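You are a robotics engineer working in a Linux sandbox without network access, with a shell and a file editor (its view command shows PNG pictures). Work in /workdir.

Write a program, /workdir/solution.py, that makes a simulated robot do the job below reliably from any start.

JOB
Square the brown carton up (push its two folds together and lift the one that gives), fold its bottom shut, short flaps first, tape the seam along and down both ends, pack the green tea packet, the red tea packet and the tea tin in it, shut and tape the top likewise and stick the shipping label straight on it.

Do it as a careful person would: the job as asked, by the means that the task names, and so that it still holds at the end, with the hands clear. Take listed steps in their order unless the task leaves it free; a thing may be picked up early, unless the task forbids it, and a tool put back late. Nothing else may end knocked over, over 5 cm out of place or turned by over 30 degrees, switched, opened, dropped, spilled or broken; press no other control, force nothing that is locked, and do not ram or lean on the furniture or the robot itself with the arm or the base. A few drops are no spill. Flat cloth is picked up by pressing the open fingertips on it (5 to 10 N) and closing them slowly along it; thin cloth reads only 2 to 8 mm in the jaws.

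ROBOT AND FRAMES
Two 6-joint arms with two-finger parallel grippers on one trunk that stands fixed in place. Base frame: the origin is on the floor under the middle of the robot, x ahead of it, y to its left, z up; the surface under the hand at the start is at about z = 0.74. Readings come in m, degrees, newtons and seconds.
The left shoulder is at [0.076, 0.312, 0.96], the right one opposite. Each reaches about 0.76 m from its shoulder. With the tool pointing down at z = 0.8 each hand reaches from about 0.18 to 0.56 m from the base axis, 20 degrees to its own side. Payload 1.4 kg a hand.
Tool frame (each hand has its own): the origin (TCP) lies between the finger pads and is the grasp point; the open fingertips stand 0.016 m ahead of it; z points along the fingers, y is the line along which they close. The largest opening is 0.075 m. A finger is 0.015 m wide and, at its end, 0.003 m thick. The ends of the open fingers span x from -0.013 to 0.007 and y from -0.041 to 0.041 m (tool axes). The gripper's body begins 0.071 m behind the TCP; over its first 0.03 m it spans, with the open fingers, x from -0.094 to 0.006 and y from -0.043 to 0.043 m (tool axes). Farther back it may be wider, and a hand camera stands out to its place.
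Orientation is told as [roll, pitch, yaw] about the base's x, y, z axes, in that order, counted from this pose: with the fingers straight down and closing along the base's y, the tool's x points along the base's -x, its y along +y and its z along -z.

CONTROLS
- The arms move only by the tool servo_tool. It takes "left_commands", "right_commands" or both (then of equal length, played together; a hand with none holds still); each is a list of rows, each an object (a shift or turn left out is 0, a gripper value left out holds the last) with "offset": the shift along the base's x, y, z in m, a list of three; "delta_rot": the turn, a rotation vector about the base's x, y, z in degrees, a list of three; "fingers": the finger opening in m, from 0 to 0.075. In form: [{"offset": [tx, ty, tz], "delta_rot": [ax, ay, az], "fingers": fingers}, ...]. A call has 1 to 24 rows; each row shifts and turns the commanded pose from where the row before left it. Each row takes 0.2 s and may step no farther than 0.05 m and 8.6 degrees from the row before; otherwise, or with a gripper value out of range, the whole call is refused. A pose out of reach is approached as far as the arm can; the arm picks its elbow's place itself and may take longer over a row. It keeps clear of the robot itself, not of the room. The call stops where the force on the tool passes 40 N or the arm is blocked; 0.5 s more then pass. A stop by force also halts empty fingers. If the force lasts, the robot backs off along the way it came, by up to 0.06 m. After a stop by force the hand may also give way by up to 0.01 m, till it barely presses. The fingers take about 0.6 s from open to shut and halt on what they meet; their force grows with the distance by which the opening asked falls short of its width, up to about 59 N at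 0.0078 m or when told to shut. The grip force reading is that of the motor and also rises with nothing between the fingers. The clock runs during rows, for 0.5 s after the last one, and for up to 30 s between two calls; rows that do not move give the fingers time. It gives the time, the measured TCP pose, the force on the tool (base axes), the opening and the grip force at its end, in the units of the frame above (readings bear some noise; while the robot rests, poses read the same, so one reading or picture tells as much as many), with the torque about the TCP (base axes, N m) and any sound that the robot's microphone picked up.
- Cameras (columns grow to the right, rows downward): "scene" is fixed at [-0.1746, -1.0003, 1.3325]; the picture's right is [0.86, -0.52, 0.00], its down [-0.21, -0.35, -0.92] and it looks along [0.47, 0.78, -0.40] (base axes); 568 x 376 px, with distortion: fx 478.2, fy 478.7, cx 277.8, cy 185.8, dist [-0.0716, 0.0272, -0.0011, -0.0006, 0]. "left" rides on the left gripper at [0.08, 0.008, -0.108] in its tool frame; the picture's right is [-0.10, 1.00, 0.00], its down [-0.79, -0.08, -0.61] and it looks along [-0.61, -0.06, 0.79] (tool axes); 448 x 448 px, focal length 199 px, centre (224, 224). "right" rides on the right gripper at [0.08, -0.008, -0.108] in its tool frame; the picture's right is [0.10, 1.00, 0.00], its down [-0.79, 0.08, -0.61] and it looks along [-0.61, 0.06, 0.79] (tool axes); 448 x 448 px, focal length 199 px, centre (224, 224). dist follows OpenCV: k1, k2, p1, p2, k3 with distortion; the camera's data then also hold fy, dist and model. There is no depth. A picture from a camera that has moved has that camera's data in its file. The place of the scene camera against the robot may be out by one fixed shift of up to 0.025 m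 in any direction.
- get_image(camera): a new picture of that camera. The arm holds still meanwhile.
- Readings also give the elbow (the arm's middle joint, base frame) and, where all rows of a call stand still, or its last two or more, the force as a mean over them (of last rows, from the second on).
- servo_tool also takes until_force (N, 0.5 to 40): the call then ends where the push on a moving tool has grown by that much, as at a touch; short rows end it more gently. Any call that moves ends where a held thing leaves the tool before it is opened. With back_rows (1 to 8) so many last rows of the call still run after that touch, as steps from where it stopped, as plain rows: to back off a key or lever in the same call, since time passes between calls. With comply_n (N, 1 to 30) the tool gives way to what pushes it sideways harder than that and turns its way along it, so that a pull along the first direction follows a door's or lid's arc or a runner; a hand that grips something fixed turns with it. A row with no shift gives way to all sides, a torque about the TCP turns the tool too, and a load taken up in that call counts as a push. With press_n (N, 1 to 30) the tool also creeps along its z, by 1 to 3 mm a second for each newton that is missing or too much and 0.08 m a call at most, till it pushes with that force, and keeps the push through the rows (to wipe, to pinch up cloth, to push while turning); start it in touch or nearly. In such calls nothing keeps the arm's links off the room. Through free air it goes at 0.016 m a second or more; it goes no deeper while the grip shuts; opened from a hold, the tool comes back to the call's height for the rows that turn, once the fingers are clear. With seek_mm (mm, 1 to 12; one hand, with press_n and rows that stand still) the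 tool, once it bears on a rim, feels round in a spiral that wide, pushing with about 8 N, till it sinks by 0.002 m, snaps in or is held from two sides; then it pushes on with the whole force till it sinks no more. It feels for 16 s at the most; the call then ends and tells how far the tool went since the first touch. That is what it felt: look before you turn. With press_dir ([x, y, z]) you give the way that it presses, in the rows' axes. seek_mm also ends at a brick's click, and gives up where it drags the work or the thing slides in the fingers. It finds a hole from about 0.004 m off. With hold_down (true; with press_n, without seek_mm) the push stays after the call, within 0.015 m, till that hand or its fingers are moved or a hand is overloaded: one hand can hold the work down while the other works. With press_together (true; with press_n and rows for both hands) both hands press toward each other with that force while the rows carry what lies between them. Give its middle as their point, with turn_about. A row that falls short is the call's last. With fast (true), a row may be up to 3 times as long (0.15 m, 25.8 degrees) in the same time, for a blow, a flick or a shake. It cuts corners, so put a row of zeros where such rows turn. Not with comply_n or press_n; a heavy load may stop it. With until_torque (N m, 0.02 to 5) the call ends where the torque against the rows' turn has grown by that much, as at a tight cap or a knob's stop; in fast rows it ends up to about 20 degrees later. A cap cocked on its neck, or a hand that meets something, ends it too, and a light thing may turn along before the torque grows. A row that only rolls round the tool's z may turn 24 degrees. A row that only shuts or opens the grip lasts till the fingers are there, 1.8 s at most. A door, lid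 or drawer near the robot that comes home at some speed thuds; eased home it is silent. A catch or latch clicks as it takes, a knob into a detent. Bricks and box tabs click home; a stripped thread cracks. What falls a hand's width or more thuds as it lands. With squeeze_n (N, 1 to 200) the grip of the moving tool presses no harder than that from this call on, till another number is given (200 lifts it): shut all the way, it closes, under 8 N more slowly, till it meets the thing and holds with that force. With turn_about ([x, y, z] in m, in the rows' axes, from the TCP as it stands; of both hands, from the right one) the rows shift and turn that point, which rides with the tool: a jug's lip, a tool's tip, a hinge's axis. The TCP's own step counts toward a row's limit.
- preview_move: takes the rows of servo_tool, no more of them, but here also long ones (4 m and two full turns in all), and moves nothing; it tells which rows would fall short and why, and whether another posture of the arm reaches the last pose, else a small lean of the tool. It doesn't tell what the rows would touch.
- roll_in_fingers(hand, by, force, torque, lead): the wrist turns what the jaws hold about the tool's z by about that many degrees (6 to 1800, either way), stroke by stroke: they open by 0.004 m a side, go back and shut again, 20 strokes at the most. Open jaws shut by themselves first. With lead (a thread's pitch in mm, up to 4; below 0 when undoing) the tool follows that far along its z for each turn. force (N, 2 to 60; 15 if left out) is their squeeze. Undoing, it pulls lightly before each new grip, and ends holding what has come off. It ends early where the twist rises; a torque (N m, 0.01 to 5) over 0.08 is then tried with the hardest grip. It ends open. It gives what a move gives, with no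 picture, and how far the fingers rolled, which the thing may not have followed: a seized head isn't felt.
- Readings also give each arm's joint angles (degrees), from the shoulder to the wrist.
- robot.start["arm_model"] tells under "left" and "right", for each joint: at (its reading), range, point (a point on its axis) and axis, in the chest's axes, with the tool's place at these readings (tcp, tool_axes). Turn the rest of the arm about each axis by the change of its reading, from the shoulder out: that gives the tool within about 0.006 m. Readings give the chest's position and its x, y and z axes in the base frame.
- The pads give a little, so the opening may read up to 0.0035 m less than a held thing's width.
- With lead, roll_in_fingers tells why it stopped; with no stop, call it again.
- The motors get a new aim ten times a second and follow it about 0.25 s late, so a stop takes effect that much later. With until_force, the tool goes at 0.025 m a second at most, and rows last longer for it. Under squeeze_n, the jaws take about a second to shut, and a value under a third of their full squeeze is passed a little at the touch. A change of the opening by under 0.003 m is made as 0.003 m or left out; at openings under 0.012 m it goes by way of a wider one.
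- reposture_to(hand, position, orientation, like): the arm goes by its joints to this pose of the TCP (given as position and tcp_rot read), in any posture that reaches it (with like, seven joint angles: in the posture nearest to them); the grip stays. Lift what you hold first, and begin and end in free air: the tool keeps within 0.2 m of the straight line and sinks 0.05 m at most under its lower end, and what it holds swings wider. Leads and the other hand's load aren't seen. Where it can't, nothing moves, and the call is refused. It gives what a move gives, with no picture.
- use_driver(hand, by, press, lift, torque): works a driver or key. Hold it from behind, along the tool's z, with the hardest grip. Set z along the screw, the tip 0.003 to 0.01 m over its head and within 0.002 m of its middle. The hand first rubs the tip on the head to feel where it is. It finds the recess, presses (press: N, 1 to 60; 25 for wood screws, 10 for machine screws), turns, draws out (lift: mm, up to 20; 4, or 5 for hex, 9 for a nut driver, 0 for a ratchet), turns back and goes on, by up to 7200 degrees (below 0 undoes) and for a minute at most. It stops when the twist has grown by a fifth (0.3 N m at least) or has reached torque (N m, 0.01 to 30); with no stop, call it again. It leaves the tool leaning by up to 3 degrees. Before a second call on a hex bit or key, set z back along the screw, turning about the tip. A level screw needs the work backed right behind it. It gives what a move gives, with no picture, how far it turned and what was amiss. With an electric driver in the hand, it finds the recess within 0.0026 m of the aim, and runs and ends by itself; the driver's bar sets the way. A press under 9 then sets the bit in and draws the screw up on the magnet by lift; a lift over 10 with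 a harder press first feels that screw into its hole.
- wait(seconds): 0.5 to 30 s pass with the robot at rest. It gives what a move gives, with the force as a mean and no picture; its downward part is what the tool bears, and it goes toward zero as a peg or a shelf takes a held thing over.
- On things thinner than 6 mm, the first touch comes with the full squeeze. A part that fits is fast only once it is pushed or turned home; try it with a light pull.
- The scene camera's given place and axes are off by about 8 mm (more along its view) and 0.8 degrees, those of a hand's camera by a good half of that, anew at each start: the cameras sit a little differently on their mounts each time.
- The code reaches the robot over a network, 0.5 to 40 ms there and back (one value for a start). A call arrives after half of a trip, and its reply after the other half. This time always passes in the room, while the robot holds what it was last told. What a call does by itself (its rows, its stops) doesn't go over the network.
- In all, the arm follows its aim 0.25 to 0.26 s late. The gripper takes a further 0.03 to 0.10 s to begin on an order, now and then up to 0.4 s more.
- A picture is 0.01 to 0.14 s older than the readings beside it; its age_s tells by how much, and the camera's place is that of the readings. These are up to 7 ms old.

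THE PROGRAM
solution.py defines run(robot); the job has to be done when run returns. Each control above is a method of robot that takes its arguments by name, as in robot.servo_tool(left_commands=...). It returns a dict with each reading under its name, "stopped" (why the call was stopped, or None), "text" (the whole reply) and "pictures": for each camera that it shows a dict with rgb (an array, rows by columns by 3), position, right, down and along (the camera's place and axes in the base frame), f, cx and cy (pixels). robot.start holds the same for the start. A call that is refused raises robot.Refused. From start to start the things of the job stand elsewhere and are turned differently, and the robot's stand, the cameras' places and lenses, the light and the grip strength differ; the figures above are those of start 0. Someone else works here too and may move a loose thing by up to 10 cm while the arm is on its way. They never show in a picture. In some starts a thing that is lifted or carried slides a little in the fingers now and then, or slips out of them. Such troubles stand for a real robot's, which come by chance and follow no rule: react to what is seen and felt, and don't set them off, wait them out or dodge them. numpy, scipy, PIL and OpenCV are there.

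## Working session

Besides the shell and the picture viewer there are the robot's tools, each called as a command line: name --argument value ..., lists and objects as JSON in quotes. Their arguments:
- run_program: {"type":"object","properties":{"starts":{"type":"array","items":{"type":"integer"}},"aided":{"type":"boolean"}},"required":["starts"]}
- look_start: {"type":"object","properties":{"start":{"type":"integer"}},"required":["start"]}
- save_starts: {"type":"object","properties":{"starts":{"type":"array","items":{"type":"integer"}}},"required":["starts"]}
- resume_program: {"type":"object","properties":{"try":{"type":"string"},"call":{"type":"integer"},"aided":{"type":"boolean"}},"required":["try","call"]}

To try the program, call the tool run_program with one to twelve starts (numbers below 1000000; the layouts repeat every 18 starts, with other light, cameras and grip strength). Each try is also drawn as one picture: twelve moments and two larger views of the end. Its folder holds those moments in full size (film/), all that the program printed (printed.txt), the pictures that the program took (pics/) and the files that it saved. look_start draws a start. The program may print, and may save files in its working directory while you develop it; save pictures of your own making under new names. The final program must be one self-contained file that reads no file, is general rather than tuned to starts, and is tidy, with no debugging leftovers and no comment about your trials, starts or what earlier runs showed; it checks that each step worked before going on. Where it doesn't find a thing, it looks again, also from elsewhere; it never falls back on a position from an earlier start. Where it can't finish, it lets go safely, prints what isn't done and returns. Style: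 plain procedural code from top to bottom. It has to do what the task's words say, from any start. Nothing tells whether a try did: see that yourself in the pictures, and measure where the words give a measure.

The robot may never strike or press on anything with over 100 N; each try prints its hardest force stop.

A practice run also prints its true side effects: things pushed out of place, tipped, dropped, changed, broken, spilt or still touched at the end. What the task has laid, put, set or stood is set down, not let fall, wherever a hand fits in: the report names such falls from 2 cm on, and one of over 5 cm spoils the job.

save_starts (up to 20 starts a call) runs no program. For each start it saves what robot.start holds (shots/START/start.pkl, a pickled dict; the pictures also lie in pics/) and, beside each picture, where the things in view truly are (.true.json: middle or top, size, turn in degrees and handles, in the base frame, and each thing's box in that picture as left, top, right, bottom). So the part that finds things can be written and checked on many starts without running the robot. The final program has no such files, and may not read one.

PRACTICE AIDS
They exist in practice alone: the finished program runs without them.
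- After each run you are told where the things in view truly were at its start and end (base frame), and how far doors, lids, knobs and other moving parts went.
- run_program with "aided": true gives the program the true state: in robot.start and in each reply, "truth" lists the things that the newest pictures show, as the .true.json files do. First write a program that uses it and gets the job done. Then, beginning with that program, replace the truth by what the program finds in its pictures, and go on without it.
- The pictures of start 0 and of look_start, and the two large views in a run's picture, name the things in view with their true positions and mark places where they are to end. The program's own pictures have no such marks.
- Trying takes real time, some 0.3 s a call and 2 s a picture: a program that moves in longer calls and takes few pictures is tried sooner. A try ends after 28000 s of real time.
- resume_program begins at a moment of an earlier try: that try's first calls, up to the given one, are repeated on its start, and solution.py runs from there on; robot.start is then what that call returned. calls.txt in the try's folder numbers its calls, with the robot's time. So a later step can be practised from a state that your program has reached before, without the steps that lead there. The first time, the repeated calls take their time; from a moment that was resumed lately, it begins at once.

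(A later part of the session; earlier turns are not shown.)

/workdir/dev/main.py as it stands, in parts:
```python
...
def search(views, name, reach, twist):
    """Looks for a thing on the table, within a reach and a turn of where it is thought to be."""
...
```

```bash
cd /workdir; cat src/8a_tape.py
```

```text
# ---------------------------------------------------------------- taking and setting down

def gripping(tip, axes):
    """The tool of a hand whose fingertips and axes are these, in the axes of the thing it holds."""
    return FINGERTIP - axes.T @ tip, axes.T


def over(state, rise=0, opening=None, press=0):
    return Aim(state[:3] + rise * Z, axes_of(state), -press * Z, opening)


def hold(hand, name, squeeze, sag=0):
    """Shuts the fingers on a thing, whose axes are the hand's working axes."""
    grip(hand, 0, squeeze_n=squeeze)
    gap = grip(hand, 0)
    if not -0.005 - 0.012 * ("packet" in name) < gap - GRIPPED[name] < 0.005:  # a packet may lie on its side
        grip(hand, GRIPPED[name] + 0.022, squeeze_n=200)
        raise Trouble(f"the fingers missed the {name}")
    point, frame = S.tool[hand]
    rims = outline(SHAPES[name])[0][::5]
    rims[:, 2] -= sag * (rims[:, 0] - rims[:, 0].min())
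    S.carried[hand], S.load[hand] = name, np.c_[point + rims @ frame.T, np.full(len(rims), 0.004)]
    S.opening[hand] = gap
    S.taken_from.setdefault(name, S.things[name].copy())


def let_go(hand, opening, state):
    del S.taken_from[S.carried[hand]]
    S.things[S.carried[hand]] = state * [1, 1, 1, 0, 0, 1]
    forget_load(hand)
    grip(hand, opening, squeeze_n=200)


def take(hand, name, tool, leeway, squeeze, yaw=0, goals=()):
    """Grips a thing from above, so that it can be set down at the goals.

    With a yaw it takes a thing that looks the same when turned by that much."""
    def plan():
        state, opening = S.things[name] + yaw * np.eye(6)[YAW], min(GRIPPED[name] + 0.035, 0.07)
        return ([{hand: over(state, rise, opening)} for rise in (0.1, 0.04, 0)]
                + [{hand: over(goal, rise)} for goal in goals for rise in (0.07, 0)])

    _, near, down, *_ = approach(plan, {hand: leeway}, name, {hand: tool})
    move(near)
    settle(hand)
    creep(hand, down[hand])
    hold(hand, name, squeeze)


def set_down(hand, state):
    """Sets what a hand carries down in this state, and lifts the open hand off it."""
    name = S.carried[hand]
    board = "gun board" if name == "tape gun" else "tea board"
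    _, near, down = approach(lambda: [{hand: over(state, rise)} for rise in (0.09, 0.03, 0)], {hand: []}, board, within=0.01)
    move(near, step=0.012)
    settle(hand)
    creep(hand, down[hand]._replace(force=-2.5 * Z), 0.016, 0.018)
    let_go(hand, min(GRIPPED[name] + 0.035, 0.068), state)
    move({hand: shifted(hand, 0.09 * Z)})


# ---------------------------------------------------------------- taping

HANDLE = np.array([-0.185, 0.036, -0.0205])
TO_SHIFT = gripping(HANDLE, pointing(25, 0, 0))
TO_TAPE = gripping(HANDLE, pointing(22, 0, 180))
TAPING_YAW = 122


def gun_change(angle, pull):
    """The change of the tape gun's state when it is turned about its middle and pulled toward the arm."""
    state = S.things["tape gun"]
    middle = axes_of(state) @ [-0.12, 0.048, 0]
    return np.r_[middle - turn(angle * Z) @ middle + pull * unit((FEET["right"] - state[:3] - middle) * [1, 1, 0]), 0, 0, angle]


def shift_gun(change):
    take("right", "tape gun", TO_SHIFT, [8 * Y], 200, goals=[S.things["tape gun"] + change])
    start = S.things["tape gun"].copy()
    move(*[dict(right=over(start + share * change, 0.012)) for share in (0, 0.25, 0.5, 0.75, 1)], step=0.008)
    move(dict(right=over(start + change, press=2)), step=0.005)
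    S.gun_shift += start + change - S.taken_from["tape gun"]
    let_go("right", 0.056, start + change)
    move(dict(right=shifted("right", 0.07 * Z)))


def fetch_gun():
    """Takes the tape gun. Where the wrist can't turn far enough for that, it shifts the gun first."""
    def cost(angle, pull):
        moments = [dict(right=over(S.things["tape gun"] + gun_change(angle, pull), rise, 0.056)) for rise in (0, 0.1)]
        return adapt(moments, {"right": []}, {"right": TO_TAPE}, ["tape gun"])[0] + angle / 20 + 30 * pull

    for _ in range(3):
        look("tape gun", within=0.008)
        best = min(((angle, pull) for angle in range(0, 75, 5) for pull in (0, 0.03, 0.06, 0.09)), key=lambda choice: cost(*choice))
        if cost(0, 0) < cost(*best) + 6:
            take("right", "tape gun", TO_TAPE, [2 * Y], 200)
            move(dict(right=shifted("right", 0.1 * Z)), step=0.012)
            return
        shift_gun(gun_change(*best))
    raise Trouble("the tape gun can't be taken")


def lay_gun_as_it_was():
    if np.abs(S.gun_shift).max() > 0.01:
        shift_gun(-S.gun_shift)
        look("tape gun")


def rolling(place, height, tilt, push=0, press=0):
    """The gun's roller is in the seam's plane, so far along and above the carton's middle."""
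    centre, along, across = carton_axes()
    axes = np.array([swing(-along, -Z, tilt), swing(Z, -along, tilt), -across]).T
    return Aim(centre + place * along + height * Z, axes, push * along - press * Z)


def straddling(rise, press=0):
    """Each finger of the open left hand holds a long flap down."""
    centre, along, _ = carton_axes()
    return Aim(centre + 0.065 * along + (0.054 + rise) * Z, pointing(45, heading(-along), 0), -press * Z, OPEN)


def pinning(rise, press=0):
    """The shut left fingertips hold the carton down beside the tape's way."""
    centre, along, across = carton_axes()
    return Aim(centre + 0.06 * along + 0.056 * across + (0.054 + rise) * Z, pointing(58, heading(along) + 131, -125), -press * Z, 0)


# The roller's way: place, height, the gun's tilt, the push along the carton and the push down.
UP_THE_END = [(-0.12, 0, 85, 2), (-0.12, 0, 85, 5), (-0.12, 0.02, 85, 5.5), (-0.12, 0.04, 85, 4.5)]
FIRST_HALF = [(-0.12, 0.054, 82, 2), (-0.118, 0.064, 85), (-0.105, 0.064, 82, 0, 3)] + [(place, 0.064, 75, 0, 7) for place in (-0.08, -0.05, -0.02)]
SECOND_HALF = [(0.01, 0.064, 65, 0, 7), (0.04, 0.064, 55, 0, 7), (0.07, 0.064, 45, 0, 7), (0.095, 0.064, 40, 0, 7),
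               (0.106, 0.064, 37, 0, 3), (0.117, 0.06, 35)]
OVER_THE_EDGE = (0.122, 0.045, 35)
DOWN_THE_END = [(0.118, 0.042, 35, -2.5), (0.118, 0.033, 34, -4.5), (0.118, 0.02, 32, -4.5), (0.118, 0.01, 31, -4.5)]
CUTTING = [(0.118, 0.003, tilt, -4) for tilt in (31, 39, 47, 54, 59)]
AWAY = [(0.14, 0.003, 59), (0.175, 0.025, 58), (0.18, 0.06, 58), (0.18, 0.11, 58)]


def roll_tape(way, bearing):
    """Leads the roller through these stages. Gives what was heard meanwhile."""
    S.heard = ""
    for stage in way:
        move(dict(right=rolling(*stage)), step=0.007)
        trim(["right"], 0.7, bearing)
    return S.heard


def feel_end_wall(leeway):
    """Notes the carton where the roller feels its end. Tells whether that is about where it was expected."""
    along = carton_axes()[1]
    off = (where("right")[0] - S.aim["right"].point) @ along
    S.things["carton"][:3] += along * (off - np.clip(off, -leeway, leeway))
    return abs(off) < leeway + 0.003


def roll_over_edge():
    """Leads the roller on till it sinks beyond the carton's far edge."""
    for _ in range(8):
        move(dict(right=rolling(*OVER_THE_EDGE)), step=0.007)
        if where("right")[0][2] < S.aim["right"].point[2] + 0.006:
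            return
        S.things["carton"][:3] += 0.006 * carton_axes()[1]
    raise Trouble("the roller does not find the carton's far end")


def tape_seam():
    """Holds the long flaps down and runs the tape up one end, along the seam and down the other end."""
    def first_plan():
        shut = with_flaps(upper_flaps(), 90)
        return ([dict(right=rolling(-0.2, 0.12, 60), left=straddling(0.1))]
                + [dict(right=rolling(*stage), left=straddling(0), carton=shut) for stage in (UP_THE_END[0], FIRST_HALF[-1])])

    approach(first_plan, {"right": [], "left": [5 * X, 12 * Y, 8 * Z]})
    along = carton_axes()[1]
    move(dict(left=straddling(0.05)))
    settle("left")
    for rise, press in ((0.02, 4), (0, 8), (0, 11 if S.things["carton"][ROLL] == 180 else 15)):
        move(dict(left=straddling(rise, press)), step=0.01)
        trim(["left"], 0.7, Z)
    S.things["carton"][upper_flaps()] = 90

    move(dict(right=rolling(-0.2, 0.05, 80)), dict(right=rolling(-0.15, 0, 85)), step=0.015)
    settle("right")
    near_end = roll_tape(UP_THE_END, along)
    feel_end_wall(0.008)
    seam = roll_tape(FIRST_HALF[:1], along) + roll_tape(FIRST_HALF[1:], Z)
    if "rip" not in near_end + seam:
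        raise Trouble("the tape did not take")

    move(dict(left=straddling(0.02)), dict(left=shifted("left", 0.02 * along + 0.06 * Z, opening=0)), step=0.012)
    way = (SECOND_HALF + DOWN_THE_END + CUTTING)[::2] + AWAY
    turn_hands([dict(left=pinning(0.05))] + [dict(left=pinning(0), right=rolling(*stage)) for stage in way], {"left": ANY_WAY, "right": []})
    travel(dict(left=pinning(0.05)))
    move(dict(left=pinning(0.02)))
    settle("left")
    move(dict(left=pinning(0.003)), dict(left=pinning(0.002, 13 if S.things["carton"][ROLL] == 180 else 8)), step=0.01)
    seam += roll_tape(SECOND_HALF, Z)
    roll_over_edge()
    far_end = roll_tape(DOWN_THE_END[:1], along)
    for _ in range(4):
        far_end += roll_tape(DOWN_THE_END[1:2], along)
        if feel_end_wall(0.004):
            break
    far_end += roll_tape(DOWN_THE_END[2:], along)
    for stage in CUTTING:
        if "snap" not in far_end:
            far_end += roll_tape([stage], along)
    move(*[dict(right=rolling(*stage)) for stage in AWAY], step=0.008)
    if "snap" not in far_end + S.heard:
        raise Trouble("the tape was not cut")
    S.taped = "rip" in near_end and "snap" not in near_end + seam
    move(dict(left=shifted("left", 0.008 * Z)), step=0.012)
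    withdraw(["left"], 0.06)
    park("left")
    if not S.taped:
        raise Trouble("the tape does not run in one piece from the near end")


def taped_share(points, aside):
    """The share of the points that differ in colour from the card beside them, in the picture that shows it best."""
    shares = []
    for view in S.views:
        depth = cv2.cvtColor(cv2.blur(view.rgb.astype(np.float32), (3, 3)), cv2.COLOR_RGB2HSV)[..., 1]
        for shift in (aside, -aside):
            sight = in_sight(view, points, all_solids()) & in_sight(view, points + shift, all_solids())
            contrast = np.abs(pixel(depth, project(view, points)) - pixel(depth, project(view, points + shift)))
            if sight.sum() > 4:
                shares.append(np.mean(contrast[sight] > 0.08))
    return max(shares, default=1)


def check_seam():
    """Looks whether the tape lies on both long flaps and down the far end."""
    centre, along, across = carton_axes()
    face("right", centre + 0.04 * Z, 0.3)
    face("left", centre + 0.07 * along + 0.04 * Z, 0.3, slant=along + Z)
    look("carton")
    centre, along, across = carton_axes()
    steps = np.linspace(-1, 1, 9)[:, None]
    stretches = [centre + 0.09 * steps * along + side * 0.007 * across + 0.055 * Z for side in (-1, 1)]
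    stretches.append(centre + 0.11 * along + (0.03 + 0.01 * steps) * Z)
    if min(taped_share(points, 0.05 * across) for points in stretches) < 0.5:
        raise Trouble("a stretch of the seam or its end is bare")


def seal():
    if S.attempt:
        look("carton", flaps=upper_flaps()[:2])
    if not S.taped:
        if "right" not in S.carried:
            bring(S.taping_spot, TAPING_YAW)
            fetch_gun()
        tape_seam()
    if "tape gun" in S.taken_from:
        if "right" not in S.carried:
            fetch_gun()
        set_down("right", S.taken_from["tape gun"])
    S.taped = False
    check_seam()
```

```bash
cd /workdir; for s in 100 101; do echo == $s; n=$(grep "Could not tape" runs/079_start$s/notes.txt | head -1 | sed 's/\[\([0-9]*\) .*/\1/'); awk -F'[][ ]' -v A=$((n-30)) -v B=$((n+70)) '$2>=A && $2<=B' runs/079_start$s/notes.txt | sed 's/\[[0-9 a-z|-]*|[0-9 a-z-]*\]//g' | cut -c1-150; done; grep -h "taped" runs/079_start*/notes.txt | awk '{printf "%s ",$NF}'
```

```text
== 100
[817 1201s]   HEARD rip
[818 1202s]   HEARD rip
[819 1204s]   HEARD rip
[825 1216s]   HEARD rip
[827 1219s]   HEARD rip
[828 1221s]   HEARD rip
[829 1222s]   HEARD rip
[833 1225s]   HEARD rip
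[835 1227s]   HEARD rip
[839 1231s]   HEARD snap
[843 1244s] PRINT Could not tape the top: the tape does not run in one piece from the near end.
[846 1245s]   look carton 0.7 sr 0.63 (413 -239 792) r0 p0 y121.1 w88.3  TRUE (427 -234 792) r-0 p-0 y122.1 w88.1  cpu1
[846 1245s]   grip tape gun [185.  33.  74.] (320 -84 894) r92 p57 y-56.9 TRUE (310 -54 1042) y-56.0 t91 h[ 275.    0. 1112.]
[853 1259s]   look carton 0.7 slr 0.39 (412 -236 792) r0 p0 y120.9 w86.1  TRUE (427 -234 792) r-0 p-0 y122.1 w88.1  cpu1
[853 1259s]   grip tape gun [183.  35.  74.] (499 -400 899) r87 p65 y-65.4 TRUE (511 -380 1048) y-64.0 t88 h[ 486. -332. 1126.]
[864 1272s]   HEARD rip
[865 1273s]   HEARD rip
[866 1274s]   HEARD rip
[870 1278s]   HEARD rip
[871 1280s]   HEARD rip
[872 1282s]   HEARD rip
[878 1294s]   HEARD rip
[879 1295s]   HEARD rip
[880 1297s]   HEARD rip
[881 1298s]   HEARD rip
[886 1303s]   HEARD rip
[888 1305s]   HEARD rip
[890 1306s]   HEARD rip
[893 1310s]   HEARD snap
[902 1334s]   look gun board 1.3 sr 0.75 (420 -561 740) r0 p0 y-5.5 TRUE ? cpu1
[902 1334s]   grip tape gun [184.  31.  73.] (563 -579 856) r2 p3 y16.8 TRUE (434 -568 863) y17.0 t5 h[ 350. -611.  871.]
[909 1342s]   let go at (571 -578 779) r0 p0 y16.1
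== 101
[276 480s]   look carton 0.6 slr 0.46 (427 -236 865) r180 p0 y121.5 w87.8  TRUE (438 -231 866) r180 p-0 y121.4 w87.6  cpu1
[279 482s]   look tape gun 2.0 sl 0.67 (677 -612 778) r0 p0 y-4.8 TRUE (552 -546 777) y-3.0 t0 h[ 458. -559.  777.] cpu1
[284 487s]   look tape gun 1.3 slr 0.62 (680 -608 778) r0 p0 y-2.2 TRUE (552 -546 777) y-3.0 t0 h[ 458. -559.  777.] cpu1
[296 504s]   let go at (693 -532 778) r0 p0 y32.8
[296 504s] PRINT Could not tape the bottom: the right hand cannot reach.
[302 508s]   look carton 0.6 slr 0.49 (425 -237 865) r180 p0 y121.7 w87.0  TRUE (438 -231 866) r180 p0 y121.4 w87.6  cpu1
[306 511s]   look carton 0.6 slr 0.50 (426 -237 865) r180 p0 y121.8 w87.0  TRUE (438 -231 866) r180 p0 y121.4 w87.6  cpu1
[310 513s]   look tape gun 0.9 slr 0.49 (683 -551 776) r0 p0 y20.7 TRUE (542 -551 777) y21.0 t0 h[ 461. -601.  777.] cpu1
[315 517s]   look tape gun 1.0 slr 0.53 (685 -550 775) r0 p0 y22.1 TRUE (542 -551 777) y21.0 t0 h[ 461. -601.  777.] cpu1
[327 532s]   SHORT right hand : row 1 (row 1: the arm can't take that pose from this posture; short by 0.0 m and 3.0 degrees)
[328 534s]   let go at (683 -527 775) r0 p0 y32.1
[333 536s]   look tape gun 1.0 slr 0.43 (689 -525 772) r0 p0 y32.1 TRUE (544 -555 777) y32.0 t0 h[ 474. -620.  777.] cpu1
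[339 547s]   look tape gun 0.8 slr 0.47 (679 -527 775) r0 p0 y32.9 TRUE (544 -555 777) y32.0 t0 h[ 474. -620.  777.] cpu1
[356 574s]   look carton 0.8 slr 0.50 (425 -237 865) r180 p0 y121.5 w87.8  TRUE (438 -231 866) r180 p-0 y121.4 w87.6  cpu1
[356 574s]   grip tape gun [192.  30.  57.] (506 -405 957) r83 p63 y-63.7 TRUE (514 -383 1108) y-61.0 t88 h[ 487. -336. 1186.]
1.00 1.00 1.00 1.00 1.00 1.00 1.00 1.00 1.00 1.00 1.00 1.00 1.00 1.00 1.00 1.00 1.00 1.00 1.00 1.00 1.00 1.00 1.00 1.00 1.00 1.00 1.00 1.00 1.00 1.00 1.00 1.00 1.00 1.00 1.00 1.00 1.00 1.00 1.00 1.00 1.00 1.00 1.00 1.00 1.00 1.00 1.00 1.00 1.00 1.00 1.00 1.00 1.00 1.00 1.00 1.00 1.00 1.00 1.00 1.00 
```

```bash
cd /workdir; f() { awk -F'[][ ]' -v A=$2 -v B=$3 '$2>=A && $2<=B' runs/079_start$1/log.txt | grep -v " pic " | sed 's/\[[0-9 a-z|-]*|[0-9 a-z-]*\]//g' | cut -c1-190; }; f 100 806 820; echo; f 101 285 297; echo; f 94 48 112
```

```text
[806 1190s] seal/tape_seam/move r e=[-24   5 -10]/5 F=[ 4 -2 -4] g22 (426 -233 792) r-0 p0 y121.9 w88.1  (512 -395 924) y-130.0 t87 h[ 507. -376. 1017.]
[807 1191s] seal/tape_seam/settle/move r e=[-6  0 -4]/1 F=[ 3 -2 -4] g22 (426 -233 792) r-0 p0 y121.9 w88.1  (522 -397 933) y-68.0 t90 h[ 511. -376. 1025.]
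[808 1191s] seal/tape_seam/settle/move r e=[-1  1 -1]/0 F=[ 2 -1 -5] g22 (426 -233 792) r-0 p0 y121.9 w88.1  (525 -396 936) y-55.0 t90 h[ 512. -375. 1028.]
[809 1192s] seal/tape_seam/settle/move r e=[2 1 1]/0 F=[-1  1 -6] g22 (426 -233 792) r-0 p0 y121.9 w88.1  (526 -395 938) y-50.0 t91 h[ 513. -375. 1030.]
[810 1194s] seal/tape_seam/roll_tape/move r e=[1 4 3]/1 F=[ 5 -4 -4] g22 (426 -233 792) r-0 p0 y121.9 w88.1  (511 -368 934) y-34.0 t92 h[ 496. -349. 1026.]
[811 1195s] ##   HEARD rip
[811 1195s] seal/tape_seam/roll_tape/move r e=[-1  7  2]/1 F=[ 7 -5 -3] g22 (426 -233 792) r-0 p0 y121.9 w88.1  (511 -368 933) y-34.0 t92 h[ 494. -348. 1025.]
[812 1196s] ##   HEARD snap, rip
[812 1196s] seal/tape_seam/roll_tape/move r e=[0 7 2]/1 F=[ 4 -5 -7] g22 (426 -233 792) r-0 p0 y121.9 w88.1  (511 -367 954) y-37.0 t92 h[ 495. -347. 1045.]
[813 1197s] seal/tape_seam/roll_tape/move r e=[-2  4 -2]/1 F=[ 3 -3 -8] g22 (426 -233 792) r-0 p0 y121.9 w88.1  (508 -369 970) y-44.0 t91 h[ 494. -348. 1062.]
[814 1198s] seal/tape_seam/roll_tape/move r e=[-2  3  2]/0 F=[ 3 -2 -4] g22 (426 -233 792) r-0 p0 y121.9 w88.1  (504 -363 989) y-49.0 t91 h[ 486. -338. 1079.]
[815 1199s] seal/tape_seam/roll_tape/move r e=[ 0 -9  0]/2 F=[-4  1 -6] g22 (426 -233 792) r-0 p0 y121.9 w88.1  (507 -371 996) y-54.0 t91 h[ 492. -348. 1087.]
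[816 1200s] seal/tape_seam/roll_tape/move r e=[  0 -12  -5]/2 F=[ 5 -3 -2] g22 (426 -233 792) r-0 p0 y121.9 w88.1  (498 -359 994) y-56.0 t91 h[ 480. -331. 1083.]
[817 1201s] ##   HEARD rip
[817 1201s] seal/tape_seam/roll_tape/move r e=[ 12 -22   1]/4 F=[ 5 -4  0] g22 (426 -233 792) r-0 p0 y121.9 w88.1  (482 -331 1004) y-55.0 t92 h[ 456. -291. 1086.]
[818 1202s] ##   HEARD rip
[818 1202s] seal/tape_seam/roll_tape/move r e=[-2 19  3]/3 F=[ 3 -1  5] g22 (426 -233 792) r-0 p0 y121.9 w88.1  (458 -279 1006) y-43.0 t93 h[ 433. -250. 1093.]
[819 1204s] ##   HEARD rip
[819 1204s] seal/tape_seam/roll_tape/move r e=[0 6 3]/1 F=[ 4 -2  5] g22 (426 -233 792) r-0 p0 y121.9 w88.1  (445 -261 1006) y-49.0 t92 h[ 420. -228. 1092.]
[820 1206s] seal/tape_seam/move l e=[-5  5  0]/2 F=[ 3 -5  0] g0 (426 -233 792) r-0 p0 y121.9 w88.1  (445 -261 1006) y-49.0 t92 h[ 420. -228. 1092.]

[285 489s] seal/fetch_gun/shift_gun/take/move r e=[-3  2 -1]/1 F=[0 1 1] g56 (438 -231 866) r180 p-0 y121.4 w87.6 
[286 490s] tch_gun/shift_gun/take/settle/move r e=[2 1 1]/0 F=[-6  4  0] g56 (438 -231 866) r180 p-0 y121.4 w87.6 
[287 491s] tch_gun/shift_gun/take/settle/move r e=[2 0 2]/1 F=[0 1 1] g56 (438 -231 866) r180 p-0 y121.4 w87.6 
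[288 492s] tch_gun/shift_gun/take/settle/move r e=[1 2 0]/0 F=[ 0  0 -1] g56 (438 -231 866) r180 p-0 y121.4 w87.6 
[289 492s] etch_gun/shift_gun/take/creep/move r e=[-1  1  0]/1 F=[0 0 2] g56 (438 -231 866) r180 p-0 y121.4 w87.6 
[290 493s] etch_gun/shift_gun/take/creep/move r e=[0 1 0]/0 F=[-2  2  2] g56 (438 -231 866) r180 p-0 y121.4 w87.6 
[291 494s] etch_gun/shift_gun/take/creep/move r e=[0 0 1]/0 F=[0 0 2] g56 (438 -231 866) r180 p-0 y121.4 w87.6 
[292 496s] fetch_gun/shift_gun/take/hold/grip r e=[ 2 -1  2]/1 F=[ 4 -3  5] g22 (438 -231 866) r180 p-0 y121.4 w87.6 
[293 497s] fetch_gun/shift_gun/take/hold/grip r e=[ 2 -1  2]/1 F=[ 3 -2  3] g22 (438 -231 866) r180 p-0 y121.4 w87.6 
[294 500s] seal/fetch_gun/shift_gun/move r e=[-2 -7 -8]/2 F=[-7  6 -3] g22 (438 -231 866) r180 p0 y121.4 w87.6  (553 -561 781) y32.0 t2 h[ 483. -625.  784.]
[295 502s] seal/fetch_gun/shift_gun/move r e=[-2 -3 -2]/1 F=[ 4 -5 11] g22 (438 -231 866) r180 p0 y121.4 w87.6  (552 -561 777) y33.0 t0 h[ 483. -626.  777.]
[296 504s] al/fetch_gun/shift_gun/let_go/grip r e=[-1 -3  0]/1 F=[ 0 -1  1] g56 (438 -231 866) r180 p0 y121.4 w87.6 
[296 504s] ##   let go at (693 -532 778) r0 p0 y32.8
[296 504s] ## PRINT Could not tape the bottom: the right hand cannot reach.
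[297 506s] back_off r e=[-10  -1  29]/3 F=[ 4 -4 -2] g56 (438 -231 866) r180 p0 y121.4 w87.6 

[48 109s] ##   look carton 0.6 sr 0.44 (526 -361 746) r90 p0 y76.6 w2.1  TRUE (523 -359 746) r90 p-0 y77.3 w2.0  cpu2
[48 109s] ##   adapt 37.7 cpu2
[49 118s] e/drag_flat/approach/travel/follow l e=[ 78 139  87]/15 F=[-6  5  0] g0 (523 -359 746) r90 p0 y77.3 w2.0 
[50 121s] e/drag_flat/approach/travel/follow l e=[1 1 1]/0 F=[0 1 2] g0 (523 -359 746) r90 p-0 y77.3 w2.0 
[51 125s] e/drag_flat/approach/travel/follow r e=[-1  2  1]/0 F=[0 0 1] g0 (523 -359 746) r90 p-0 y77.3 w2.0 
[52 126s] ittle/drag_flat/approach/look/wait (523 -359 746) r90 p-0 y77.3 w2.0 
[55 126s] ##   look carton 0.7 slr 0.44 (529 -362 746) r90 p0 y77.0 w2.0  TRUE (523 -359 746) r90 p-0 y77.3 w2.0  cpu1
[56 129s] open_a_little/drag_flat/move l e=[2 0 3]/1 F=[ 2 -2  0] g0 r e=[-3  2  1]/1 F=[-3  2  2] g0 (523 -359 746) r90 p-0 y77.2 w2.0 
[57 129s] pen_a_little/drag_flat/settle/move l e=[ 0  1 -2]/0 F=[ 2 -2 -1] g0 r e=[ 2 -1  1]/0 F=[-2  1  2] g0 (523 -359 746) r90 p-0 y77.2 w2.0 
[58 130s] pen_a_little/drag_flat/settle/move l e=[ 1 -1  2]/0 F=[-1  2  1] g0 r e=[ 0  0 -1]/0 F=[ 0 -1  2] g0 (523 -359 746) r90 p-0 y77.2 w2.0 
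[59 131s] pen_a_little/drag_flat/settle/move l e=[-1  1 -3]/0 F=[-3  5  1] g0 r e=[2 0 1]/1 F=[-1  1  0] g0 (523 -359 746) r90 p-0 y77.2 w2.0 
[59 131s] ## PRINT Could not push the carton's folds together: the left hand cannot reach.
[60 133s] back_off l e=[-4  4 42]/1 F=[ 6 -8 -3] g0 r e=[-2 -1 48]/1 F=[ 0  0 -2] g0 (523 -359 746) r90 p-0 y77.3 w2.0 
[61 134s] n_a_little/look_at_walls/look/wait (523 -359 746) r90 p-0 y77.3 w2.0 
[64 134s] ##   look carton 0.7 slr 0.42 (529 -362 746) r90 p0 y77.0 w1.9  TRUE (523 -359 746) r90 p-0 y77.3 w2.0  cpu3
[64 134s] ##   adapt 58.0 cpu2
[65 140s] e/drag_flat/approach/travel/follow l e=[-1 -2  2]/1 F=[ 0  0 -2] g0 (523 -359 746) r90 p-0 y77.3 w2.0 
[66 142s] e/drag_flat/approach/travel/follow r e=[-1 -1  2]/1 F=[-5  3  0] g0 (523 -359 746) r90 p-0 y77.3 w2.0 
[67 143s] ittle/drag_flat/approach/look/wait (523 -359 746) r90 p-0 y77.3 w2.0 
[70 143s] ##   look carton 0.7 slr 0.41 (529 -362 746) r90 p0 y77.0 w2.0  TRUE (523 -359 746) r90 p-0 y77.3 w2.0  cpu1
[71 145s] open_a_little/drag_flat/move l e=[ 2 -5 14]/2 F=[-6  5  3] g0 r e=[-4  0  2]/1 F=[0 0 2] g0 (523 -359 746) r90 p-0 y77.2 w2.0 
[72 146s] pen_a_little/drag_flat/settle/move l e=[-2  0 -4]/1 F=[ 1 -2  0] g0 r e=[ 0 -1 -1]/1 F=[-4  2  3] g0 (523 -359 746) r90 p-0 y77.2 w2.0 
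[73 147s] pen_a_little/drag_flat/settle/move l e=[-2  0 -3]/0 F=[ 1  0 -1] g0 r e=[ 0  0 -1]/0 F=[-1 -1  1] g0 (523 -359 746) r90 p-0 y77.3 w2.0 
[74 148s] pen_a_little/drag_flat/settle/move l e=[0 0 0]/0 F=[-4  4  2] g0 r e=[2 0 1]/1 F=[-3  1  2] g0 (523 -359 746) r90 p-0 y77.3 w2.0 
[75 151s] open_a_little/drag_flat/move l e=[2 3 3]/1 F=[-2  7  8] g0 r e=[8 3 6]/3 F=[1 3 6] g0 (454 -395 746) r90 p-0 y92.0 w2.0 
[76 152s] open_a_little/drag_flat/move l e=[0 1 3]/1 F=[-4  9  7] g0 r e=[3 1 6]/1 F=[2 3 5] g0 (450 -397 746) r90 p-0 y91.1 w2.0 
[77 153s] open_a_little/drag_flat/move l e=[2 1 2]/1 F=[ 3 -7 -3] g0 r e=[-2 -3 -2]/1 F=[ 1 -1 -2] g0 (449 -397 746) r90 p-0 y90.7 w2.0 
[78 154s] open_a_little/look/wait (449 -397 746) r90 p-0 y90.7 w2.0 
[81 154s] ##   look carton 0.7 slr 0.39 (455 -401 746) r90 p0 y90.4 w2.3  TRUE (449 -397 746) r90 p-0 y90.7 w2.0  cpu1
[82 162s] n/come_down/approach/travel/follow l e=[ 1 -4  4]/1 F=[ 3 -2 -2] g0 (449 -397 746) r90 p-0 y90.7 w2.0 
[83 166s] n/come_down/approach/travel/follow r e=[-1  0  3]/1 F=[-6  4  1] g0 (449 -397 746) r90 p-0 y90.6 w2.0 
[84 167s] _open/come_down/approach/look/wait (449 -397 746) r90 p-0 y90.6 w2.0 
[87 167s] ##   look carton 0.5 slr 0.44 (454 -400 746) r90 p0 y90.4 w2.3  TRUE (449 -397 746) r90 p-0 y90.6 w2.0  cpu1
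[88 170s] a_little/break_open/come_down/move l e=[-1  0  7]/1 F=[0 0 1] g0 r e=[-3 -1  4]/1 F=[0 0 2] g0 (449 -397 746) r90 p-0 y90.6 w2.0 
[89 170s] e/break_open/come_down/settle/move l e=[ 2 -6  4]/1 F=[-5  6  2] g0 r e=[ 1 -1  1]/1 F=[-5  4  2] g0 (449 -397 746) r90 p-0 y90.6 w2.0 
[90 171s] e/break_open/come_down/settle/move l e=[-2  1 -5]/0 F=[ 5 -7 -2] g0 r e=[3 0 1]/1 F=[-6  3  2] g0 (449 -397 746) r90 p-0 y90.6 w2.0 
[91 172s] e/break_open/come_down/settle/move l e=[-1  1 -4]/0 F=[ 0  0 -2] g0 r e=[ 0  2 -1]/1 F=[-4  4  2] g0 (449 -397 746) r90 p-0 y90.6 w2.0 
[92 173s] a_little/break_open/come_down/move l e=[-4  8 -2]/2 F=[-6  7 11] g0 r e=[-2  3  4]/1 F=[ 2 -2 14] g0 (449 -397 746) r90 p-0 y90.7 w2.0 
[93 174s] open_a_little/break_open/move l e=[-5 -2  1]/1 F=[0 0 3] g0 r e=[ -1 -17   3]/4 F=[-2 -9 13] g0 (449 -397 746) r90 p-0 y90.7 w2.0 
[94 175s] open_a_little/break_open/move l e=[-7 -5  2]/1 F=[6 0 4] g0 r e=[ -1 -15   0]/2 F=[ -5 -11  13] g0 (449 -397 746) r90 p-0 y90.7 w2.0 
[95 176s] open_a_little/break_open/move l e=[-10 -16   9]/4 F=[-4  9  0] g0 r e=[  0 -11  -2]/1 F=[ -3 -16  12] g0 (449 -402 747) r90 p-1 y91.2 w2.0 
[96 177s] open_a_little/break_open/move l e=[-11 -13   8]/3 F=[-2 10  3] g0 r e=[ 1 -3 -4]/2 F=[ -1 -22  10] g0 (449 -397 747) r90 p-1 y91.8 w2.0 
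[97 178s] open_a_little/break_open/move l e=[-13  -8   6]/3 F=[-1 17  6] g0 r e=[ 9  6 -3]/4 F=[ -2 -22   5] g0 (452 -389 746) r90 p-0 y92.8 w2.0 
[98 179s] open_a_little/break_open/move l e=[-13  -5   6]/3 F=[-2 21  7] g0 r e=[ 9  9 -4]/3 F=[  3 -26   0] g0 (453 -386 746) r90 p-0 y92.9 w2.0 
[99 180s] open_a_little/break_open/move l e=[-13  -1   4]/3 F=[-4 20  9] g0 r e=[ 7  9 -2]/1 F=[  3 -23   0] g0 (452 -383 752) r90 p2 y92.5 w2.0 
[100 181s] open_a_little/break_open/move l e=[-13   1   4]/3 F=[ 4  8 10] g0 r e=[-1  6  1]/1 F=[  2 -15   0] g0 (448 -382 759) r90 p4 y91.4 w2.0 
[101 182s] open_a_little/break_open/move l e=[-12   2   3]/3 F=[ 3  5 11] g0 r e=[-7  1  0]/2 F=[  2 -11  -1] g0 (445 -381 767) r90 p6 y90.5 w2.0 
[102 183s] open_a_little/break_open/move l e=[-12   3   2]/3 F=[-6 15  9] g0 r e=[-6 -4 -1]/2 F=[  0 -13   0] g0 (446 -379 775) r90 p9 y90.5 w2.0 
[103 184s] ##   STOP stopped in row 4 (left hand): the force on the tool passed its limit at 40 N (the readings are from after the 
[103 184s] open_a_little/break_open/move l e=[-10   6   1]/3 F=[-1  3  4] g0 r e=[  2 -23   0]/5 F=[ 2 -2  1] g0 (450 -373 791) r90 p14 y91.7 w2.1 
[104 186s] open_a_little/break_open/move l e=[-11   5  -1]/3 F=[-7 17 16] g0 r e=[ 13 -43  -9]/11 F=[  3 -21   5] g0 (455 -371 797) r90 p17 y93.3 w2.1 
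[105 189s] open_a_little/break_open/move r e=[-1 -7 -2]/2 F=[ 0  0 -3] g0 (448 -380 746) r90 p-0 y91.0 w2.0 
[106 190s] open_a_little/break_open/move l e=[-6  1 -2]/2 F=[ 2 -5  3] g0 r e=[0 5 0]/1 F=[-5  5  1] g0 (448 -380 746) r90 p-0 y91.0 w2.0 
[107 191s] _a_little/break_open/withdraw/move l e=[-1  1 -4]/0 F=[ 4 -4 -1] g0 r e=[ 0  4 -3]/1 F=[ 0  0 -3] g0 (448 -380 746) r90 p-0 y91.0 w2.0 
[108 192s] n_a_little/look_at_walls/look/wait (448 -380 746) r90 p-0 y91.0 w2.0 
[111 192s] ##   look carton 0.5 slr 0.43 (453 -385 746) r90 p0 y91.0 w2.0  TRUE (448 -380 746) r90 p-0 y91.0 w2.0  cpu3
[111 192s] ## PRINT Could not push the carton's folds together: the carton stays flat.
[112 197s] back_off l e=[ 1 -3 53]/1 F=[ 0 -1 -2] g0 (448 -380 746) r90 p-0 y91.0 w2.0 
```

```bash
cd /workdir; cat > dev/bo.py <<'E'
import re,glob,sys
for run in sorted(glob.glob('runs/%s_start*'%sys.argv[1])):
    if len(sys.argv)>2 and run.split('start')[1] not in sys.argv[2].split(','): continue
    k=0
    for l in open(run+'/log.txt'):
        if 'come_down/move' in l and 'settle' not in l and 'crease' not in l: k=0; prev=l
        if 'break_open/move' in l:
            k+=1
            if k==1: print(run[5:],l.split()[0])
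            for x in ([prev] if k==1 else [])+([l] if k<=8 else []):
                m=re.findall(r'e=\[([^\]]*)\]/(\d+) F=\[([^\]]*)\]',x); t=re.search(r'\((.*?)\) r\S+ p(\S+) y(\S+) w(\S+)',x)
                if len(m)==2 and t: print('    L',' '.join(m[0][0].split()),'F',' '.join(m[0][2].split()),'| R',' '.join(m[1][0].split()),'F',' '.join(m[1][2].split()),'|',*t.groups())
E
python dev/bo.py 079 91,94,99,96
```

```text
079_start91 [78
    L -4 6 -2 F -4 6 15 | R -2 2 0 F -4 0 3 | 428 -293 746 -0 92.9 2.0
    L -5 -2 -1 F 1 2 9 | R 3 -1 0 F 2 -5 3 | 428 -284 746 -0 93.5 2.0
    L -5 -3 1 F 1 4 7 | R 2 3 -3 F 4 -11 1 | 428 -283 746 -0 93.5 2.0
    L -6 -3 1 F -5 15 6 | R 2 7 -3 F 2 -15 -2 | 428 -280 747 0 93.6 2.0
    L -7 -3 2 F -4 17 4 | R 2 10 0 F 3 -19 -1 | 428 -279 750 1 93.5 2.0
    L -7 -3 2 F 1 17 6 | R 1 13 -1 F 1 -22 0 | 427 -277 750 -0 93.3 5.0
    L -8 -1 3 F 4 16 8 | R 0 15 0 F 4 -27 0 | 426 -276 751 -0 93.2 5.4
    L -8 0 2 F 4 13 5 | R 1 14 -1 F 2 -20 0 | 427 -275 756 -0 93.5 9.1
    L -7 2 1 F -2 15 7 | R -5 12 1 F 4 -14 -1 | 424 -273 763 -0 92.7 14.7
079_start94 [93
    L -4 8 -2 F -6 7 11 | R -2 3 4 F 2 -2 14 | 449 -397 746 -0 90.7 2.0
    L -5 -2 1 F 0 0 3 | R -1 -17 3 F -2 -9 13 | 449 -397 746 -0 90.7 2.0
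    L -7 -5 2 F 6 0 4 | R -1 -15 0 F -5 -11 13 | 449 -397 746 -0 90.7 2.0
    L -10 -16 9 F -4 9 0 | R 0 -11 -2 F -3 -16 12 | 449 -402 747 -1 91.2 2.0
    L -11 -13 8 F -2 10 3 | R 1 -3 -4 F -1 -22 10 | 449 -397 747 -1 91.8 2.0
    L -13 -8 6 F -1 17 6 | R 9 6 -3 F -2 -22 5 | 452 -389 746 -0 92.8 2.0
    L -13 -5 6 F -2 21 7 | R 9 9 -4 F 3 -26 0 | 453 -386 746 -0 92.9 2.0
    L -13 -1 4 F -4 20 9 | R 7 9 -2 F 3 -23 0 | 452 -383 752 2 92.5 2.0
    L -13 1 4 F 4 8 10 | R -1 6 1 F 2 -15 0 | 448 -382 759 4 91.4 2.0
079_start94 [179
    L -2 4 -1 F -3 4 10 | R -2 0 5 F -5 3 8 | 445 -391 746 -0 91.6 2.0
    L -4 -2 1 F 4 -3 5 | R -1 -16 3 F 0 -11 11 | 445 -391 746 -0 91.6 2.0
    L -3 -14 9 F 0 0 0 | R 1 -10 0 F 1 -14 12 | 445 -398 747 -2 91.7 2.0
    L -6 -13 9 F -6 11 0 | R 3 -6 -2 F -5 -13 12 | 446 -395 747 -1 92.1 2.0
    L -9 -9 8 F 4 7 6 | R 4 2 -5 F 1 -20 8 | 445 -390 747 -1 92.7 2.0
    L -11 -6 6 F -3 18 5 | R 8 8 -3 F 1 -24 3 | 446 -385 746 -0 93.6 2.0
    L -11 -4 6 F 1 17 5 | R 7 11 -3 F 3 -27 2 | 446 -383 746 -0 93.4 2.0
    L -11 1 5 F 4 12 8 | R 3 12 -4 F 2 -21 -1 | 443 -378 750 1 92.7 2.0
    L -11 3 4 F 5 7 10 | R -1 9 1 F 3 -16 0 | 442 -377 759 4 92.3 2.1
079_start96 [78
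    L -3 6 -1 F -3 4 12 | R -1 1 0 F -3 3 1 | 423 -332 746 0 86.7 2.0
    L -4 -1 1 F -2 4 6 | R 3 2 -1 F 3 -7 -2 | 424 -321 746 0 86.9 2.0
    L -4 -2 1 F 1 5 9 | R 2 5 0 F 3 -13 -2 | 424 -320 748 0 87.0 2.0
    L -5 -3 2 F -3 15 6 | R 2 8 -1 F 2 -18 -2 | 424 -319 749 1 86.8 2.0
    L -5 -3 2 F 4 12 7 | R 1 10 -2 F 0 -21 -1 | 424 -318 749 1 86.9 2.0
    L -7 0 3 F 1 18 6 | R 1 16 -2 F -1 -21 -1 | 423 -314 750 1 87.1 2.0
    L -7 0 3 F 2 21 7 | R 0 17 -1 F 0 -25 -1 | 423 -313 751 0 86.9 5.4
    L -7 1 3 F 8 11 6 | R 2 16 0 F 0 -19 0 | 424 -312 756 0 87.1 9.7
    L -7 2 2 F 2 10 6 | R -3 14 0 F 1 -14 -1 | 421 -311 762 0 86.3 14.4
079_start99 [76
    L -4 4 -1 F -3 5 15 | R 1 -1 1 F -2 1 4 | 413 -282 746 -0 91.4 2.0
    L -5 -2 0 F 0 3 8 | R 4 -5 0 F 3 -7 4 | 413 -280 746 -0 91.5 2.0
    L -6 -4 1 F 0 6 8 | R 4 3 -1 F -2 -7 -1 | 413 -273 747 0 91.6 2.0
    L -7 -4 2 F -3 14 8 | R 1 6 -3 F 3 -17 -2 | 412 -272 747 0 91.1 2.0
    L -7 -4 2 F -3 19 8 | R 4 9 -1 F 3 -21 -1 | 413 -270 748 1 91.5 2.0
    L -8 -4 3 F -2 21 8 | R 2 12 -2 F 3 -26 0 | 412 -269 749 1 91.1 2.0
    L -8 -4 3 F -1 22 10 | R 3 13 -1 F 1 -26 -1 | 412 -269 750 1 91.4 2.0
    L -7 -2 2 F -4 20 9 | R 1 11 -1 F 2 -22 -2 | 411 -268 755 3 91.2 2.0
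    L -7 0 1 F 0 13 9 | R -6 8 1 F 2 -15 0 | 408 -267 762 5 90.1 2.0
079_start99 [127
    L -4 5 -1 F -3 3 13 | R -3 2 2 F -2 2 3 | 414 -280 746 -0 90.8 2.0
    L -6 -2 0 F 1 0 8 | R 0 -10 0 F 1 -9 5 | 414 -280 746 -0 90.8 2.0
    L -6 -4 1 F 2 4 4 | R 4 3 -1 F -2 -8 1 | 417 -271 747 0 91.7 2.0
    L -7 -5 2 F -1 11 6 | R 4 6 -3 F 3 -17 -2 | 417 -270 747 0 91.4 2.0
    L -8 -4 2 F -4 16 4 | R 6 10 -2 F 0 -18 0 | 417 -268 749 1 91.9 2.0
    L -9 -4 3 F 6 13 4 | R 2 12 -1 F 3 -28 0 | 415 -268 750 1 91.5 2.0
    L -9 -4 3 F 6 13 5 | R 6 13 1 F 0 -26 1 | 417 -267 751 0 92.0 4.5
    L -9 -3 3 F 2 14 6 | R 2 11 0 F 2 -21 0 | 415 -266 755 -0 91.5 8.8
    L -8 -1 2 F -4 14 7 | R -11 9 -1 F 2 -15 -1 | 409 -265 761 -0 89.6 13.5
```

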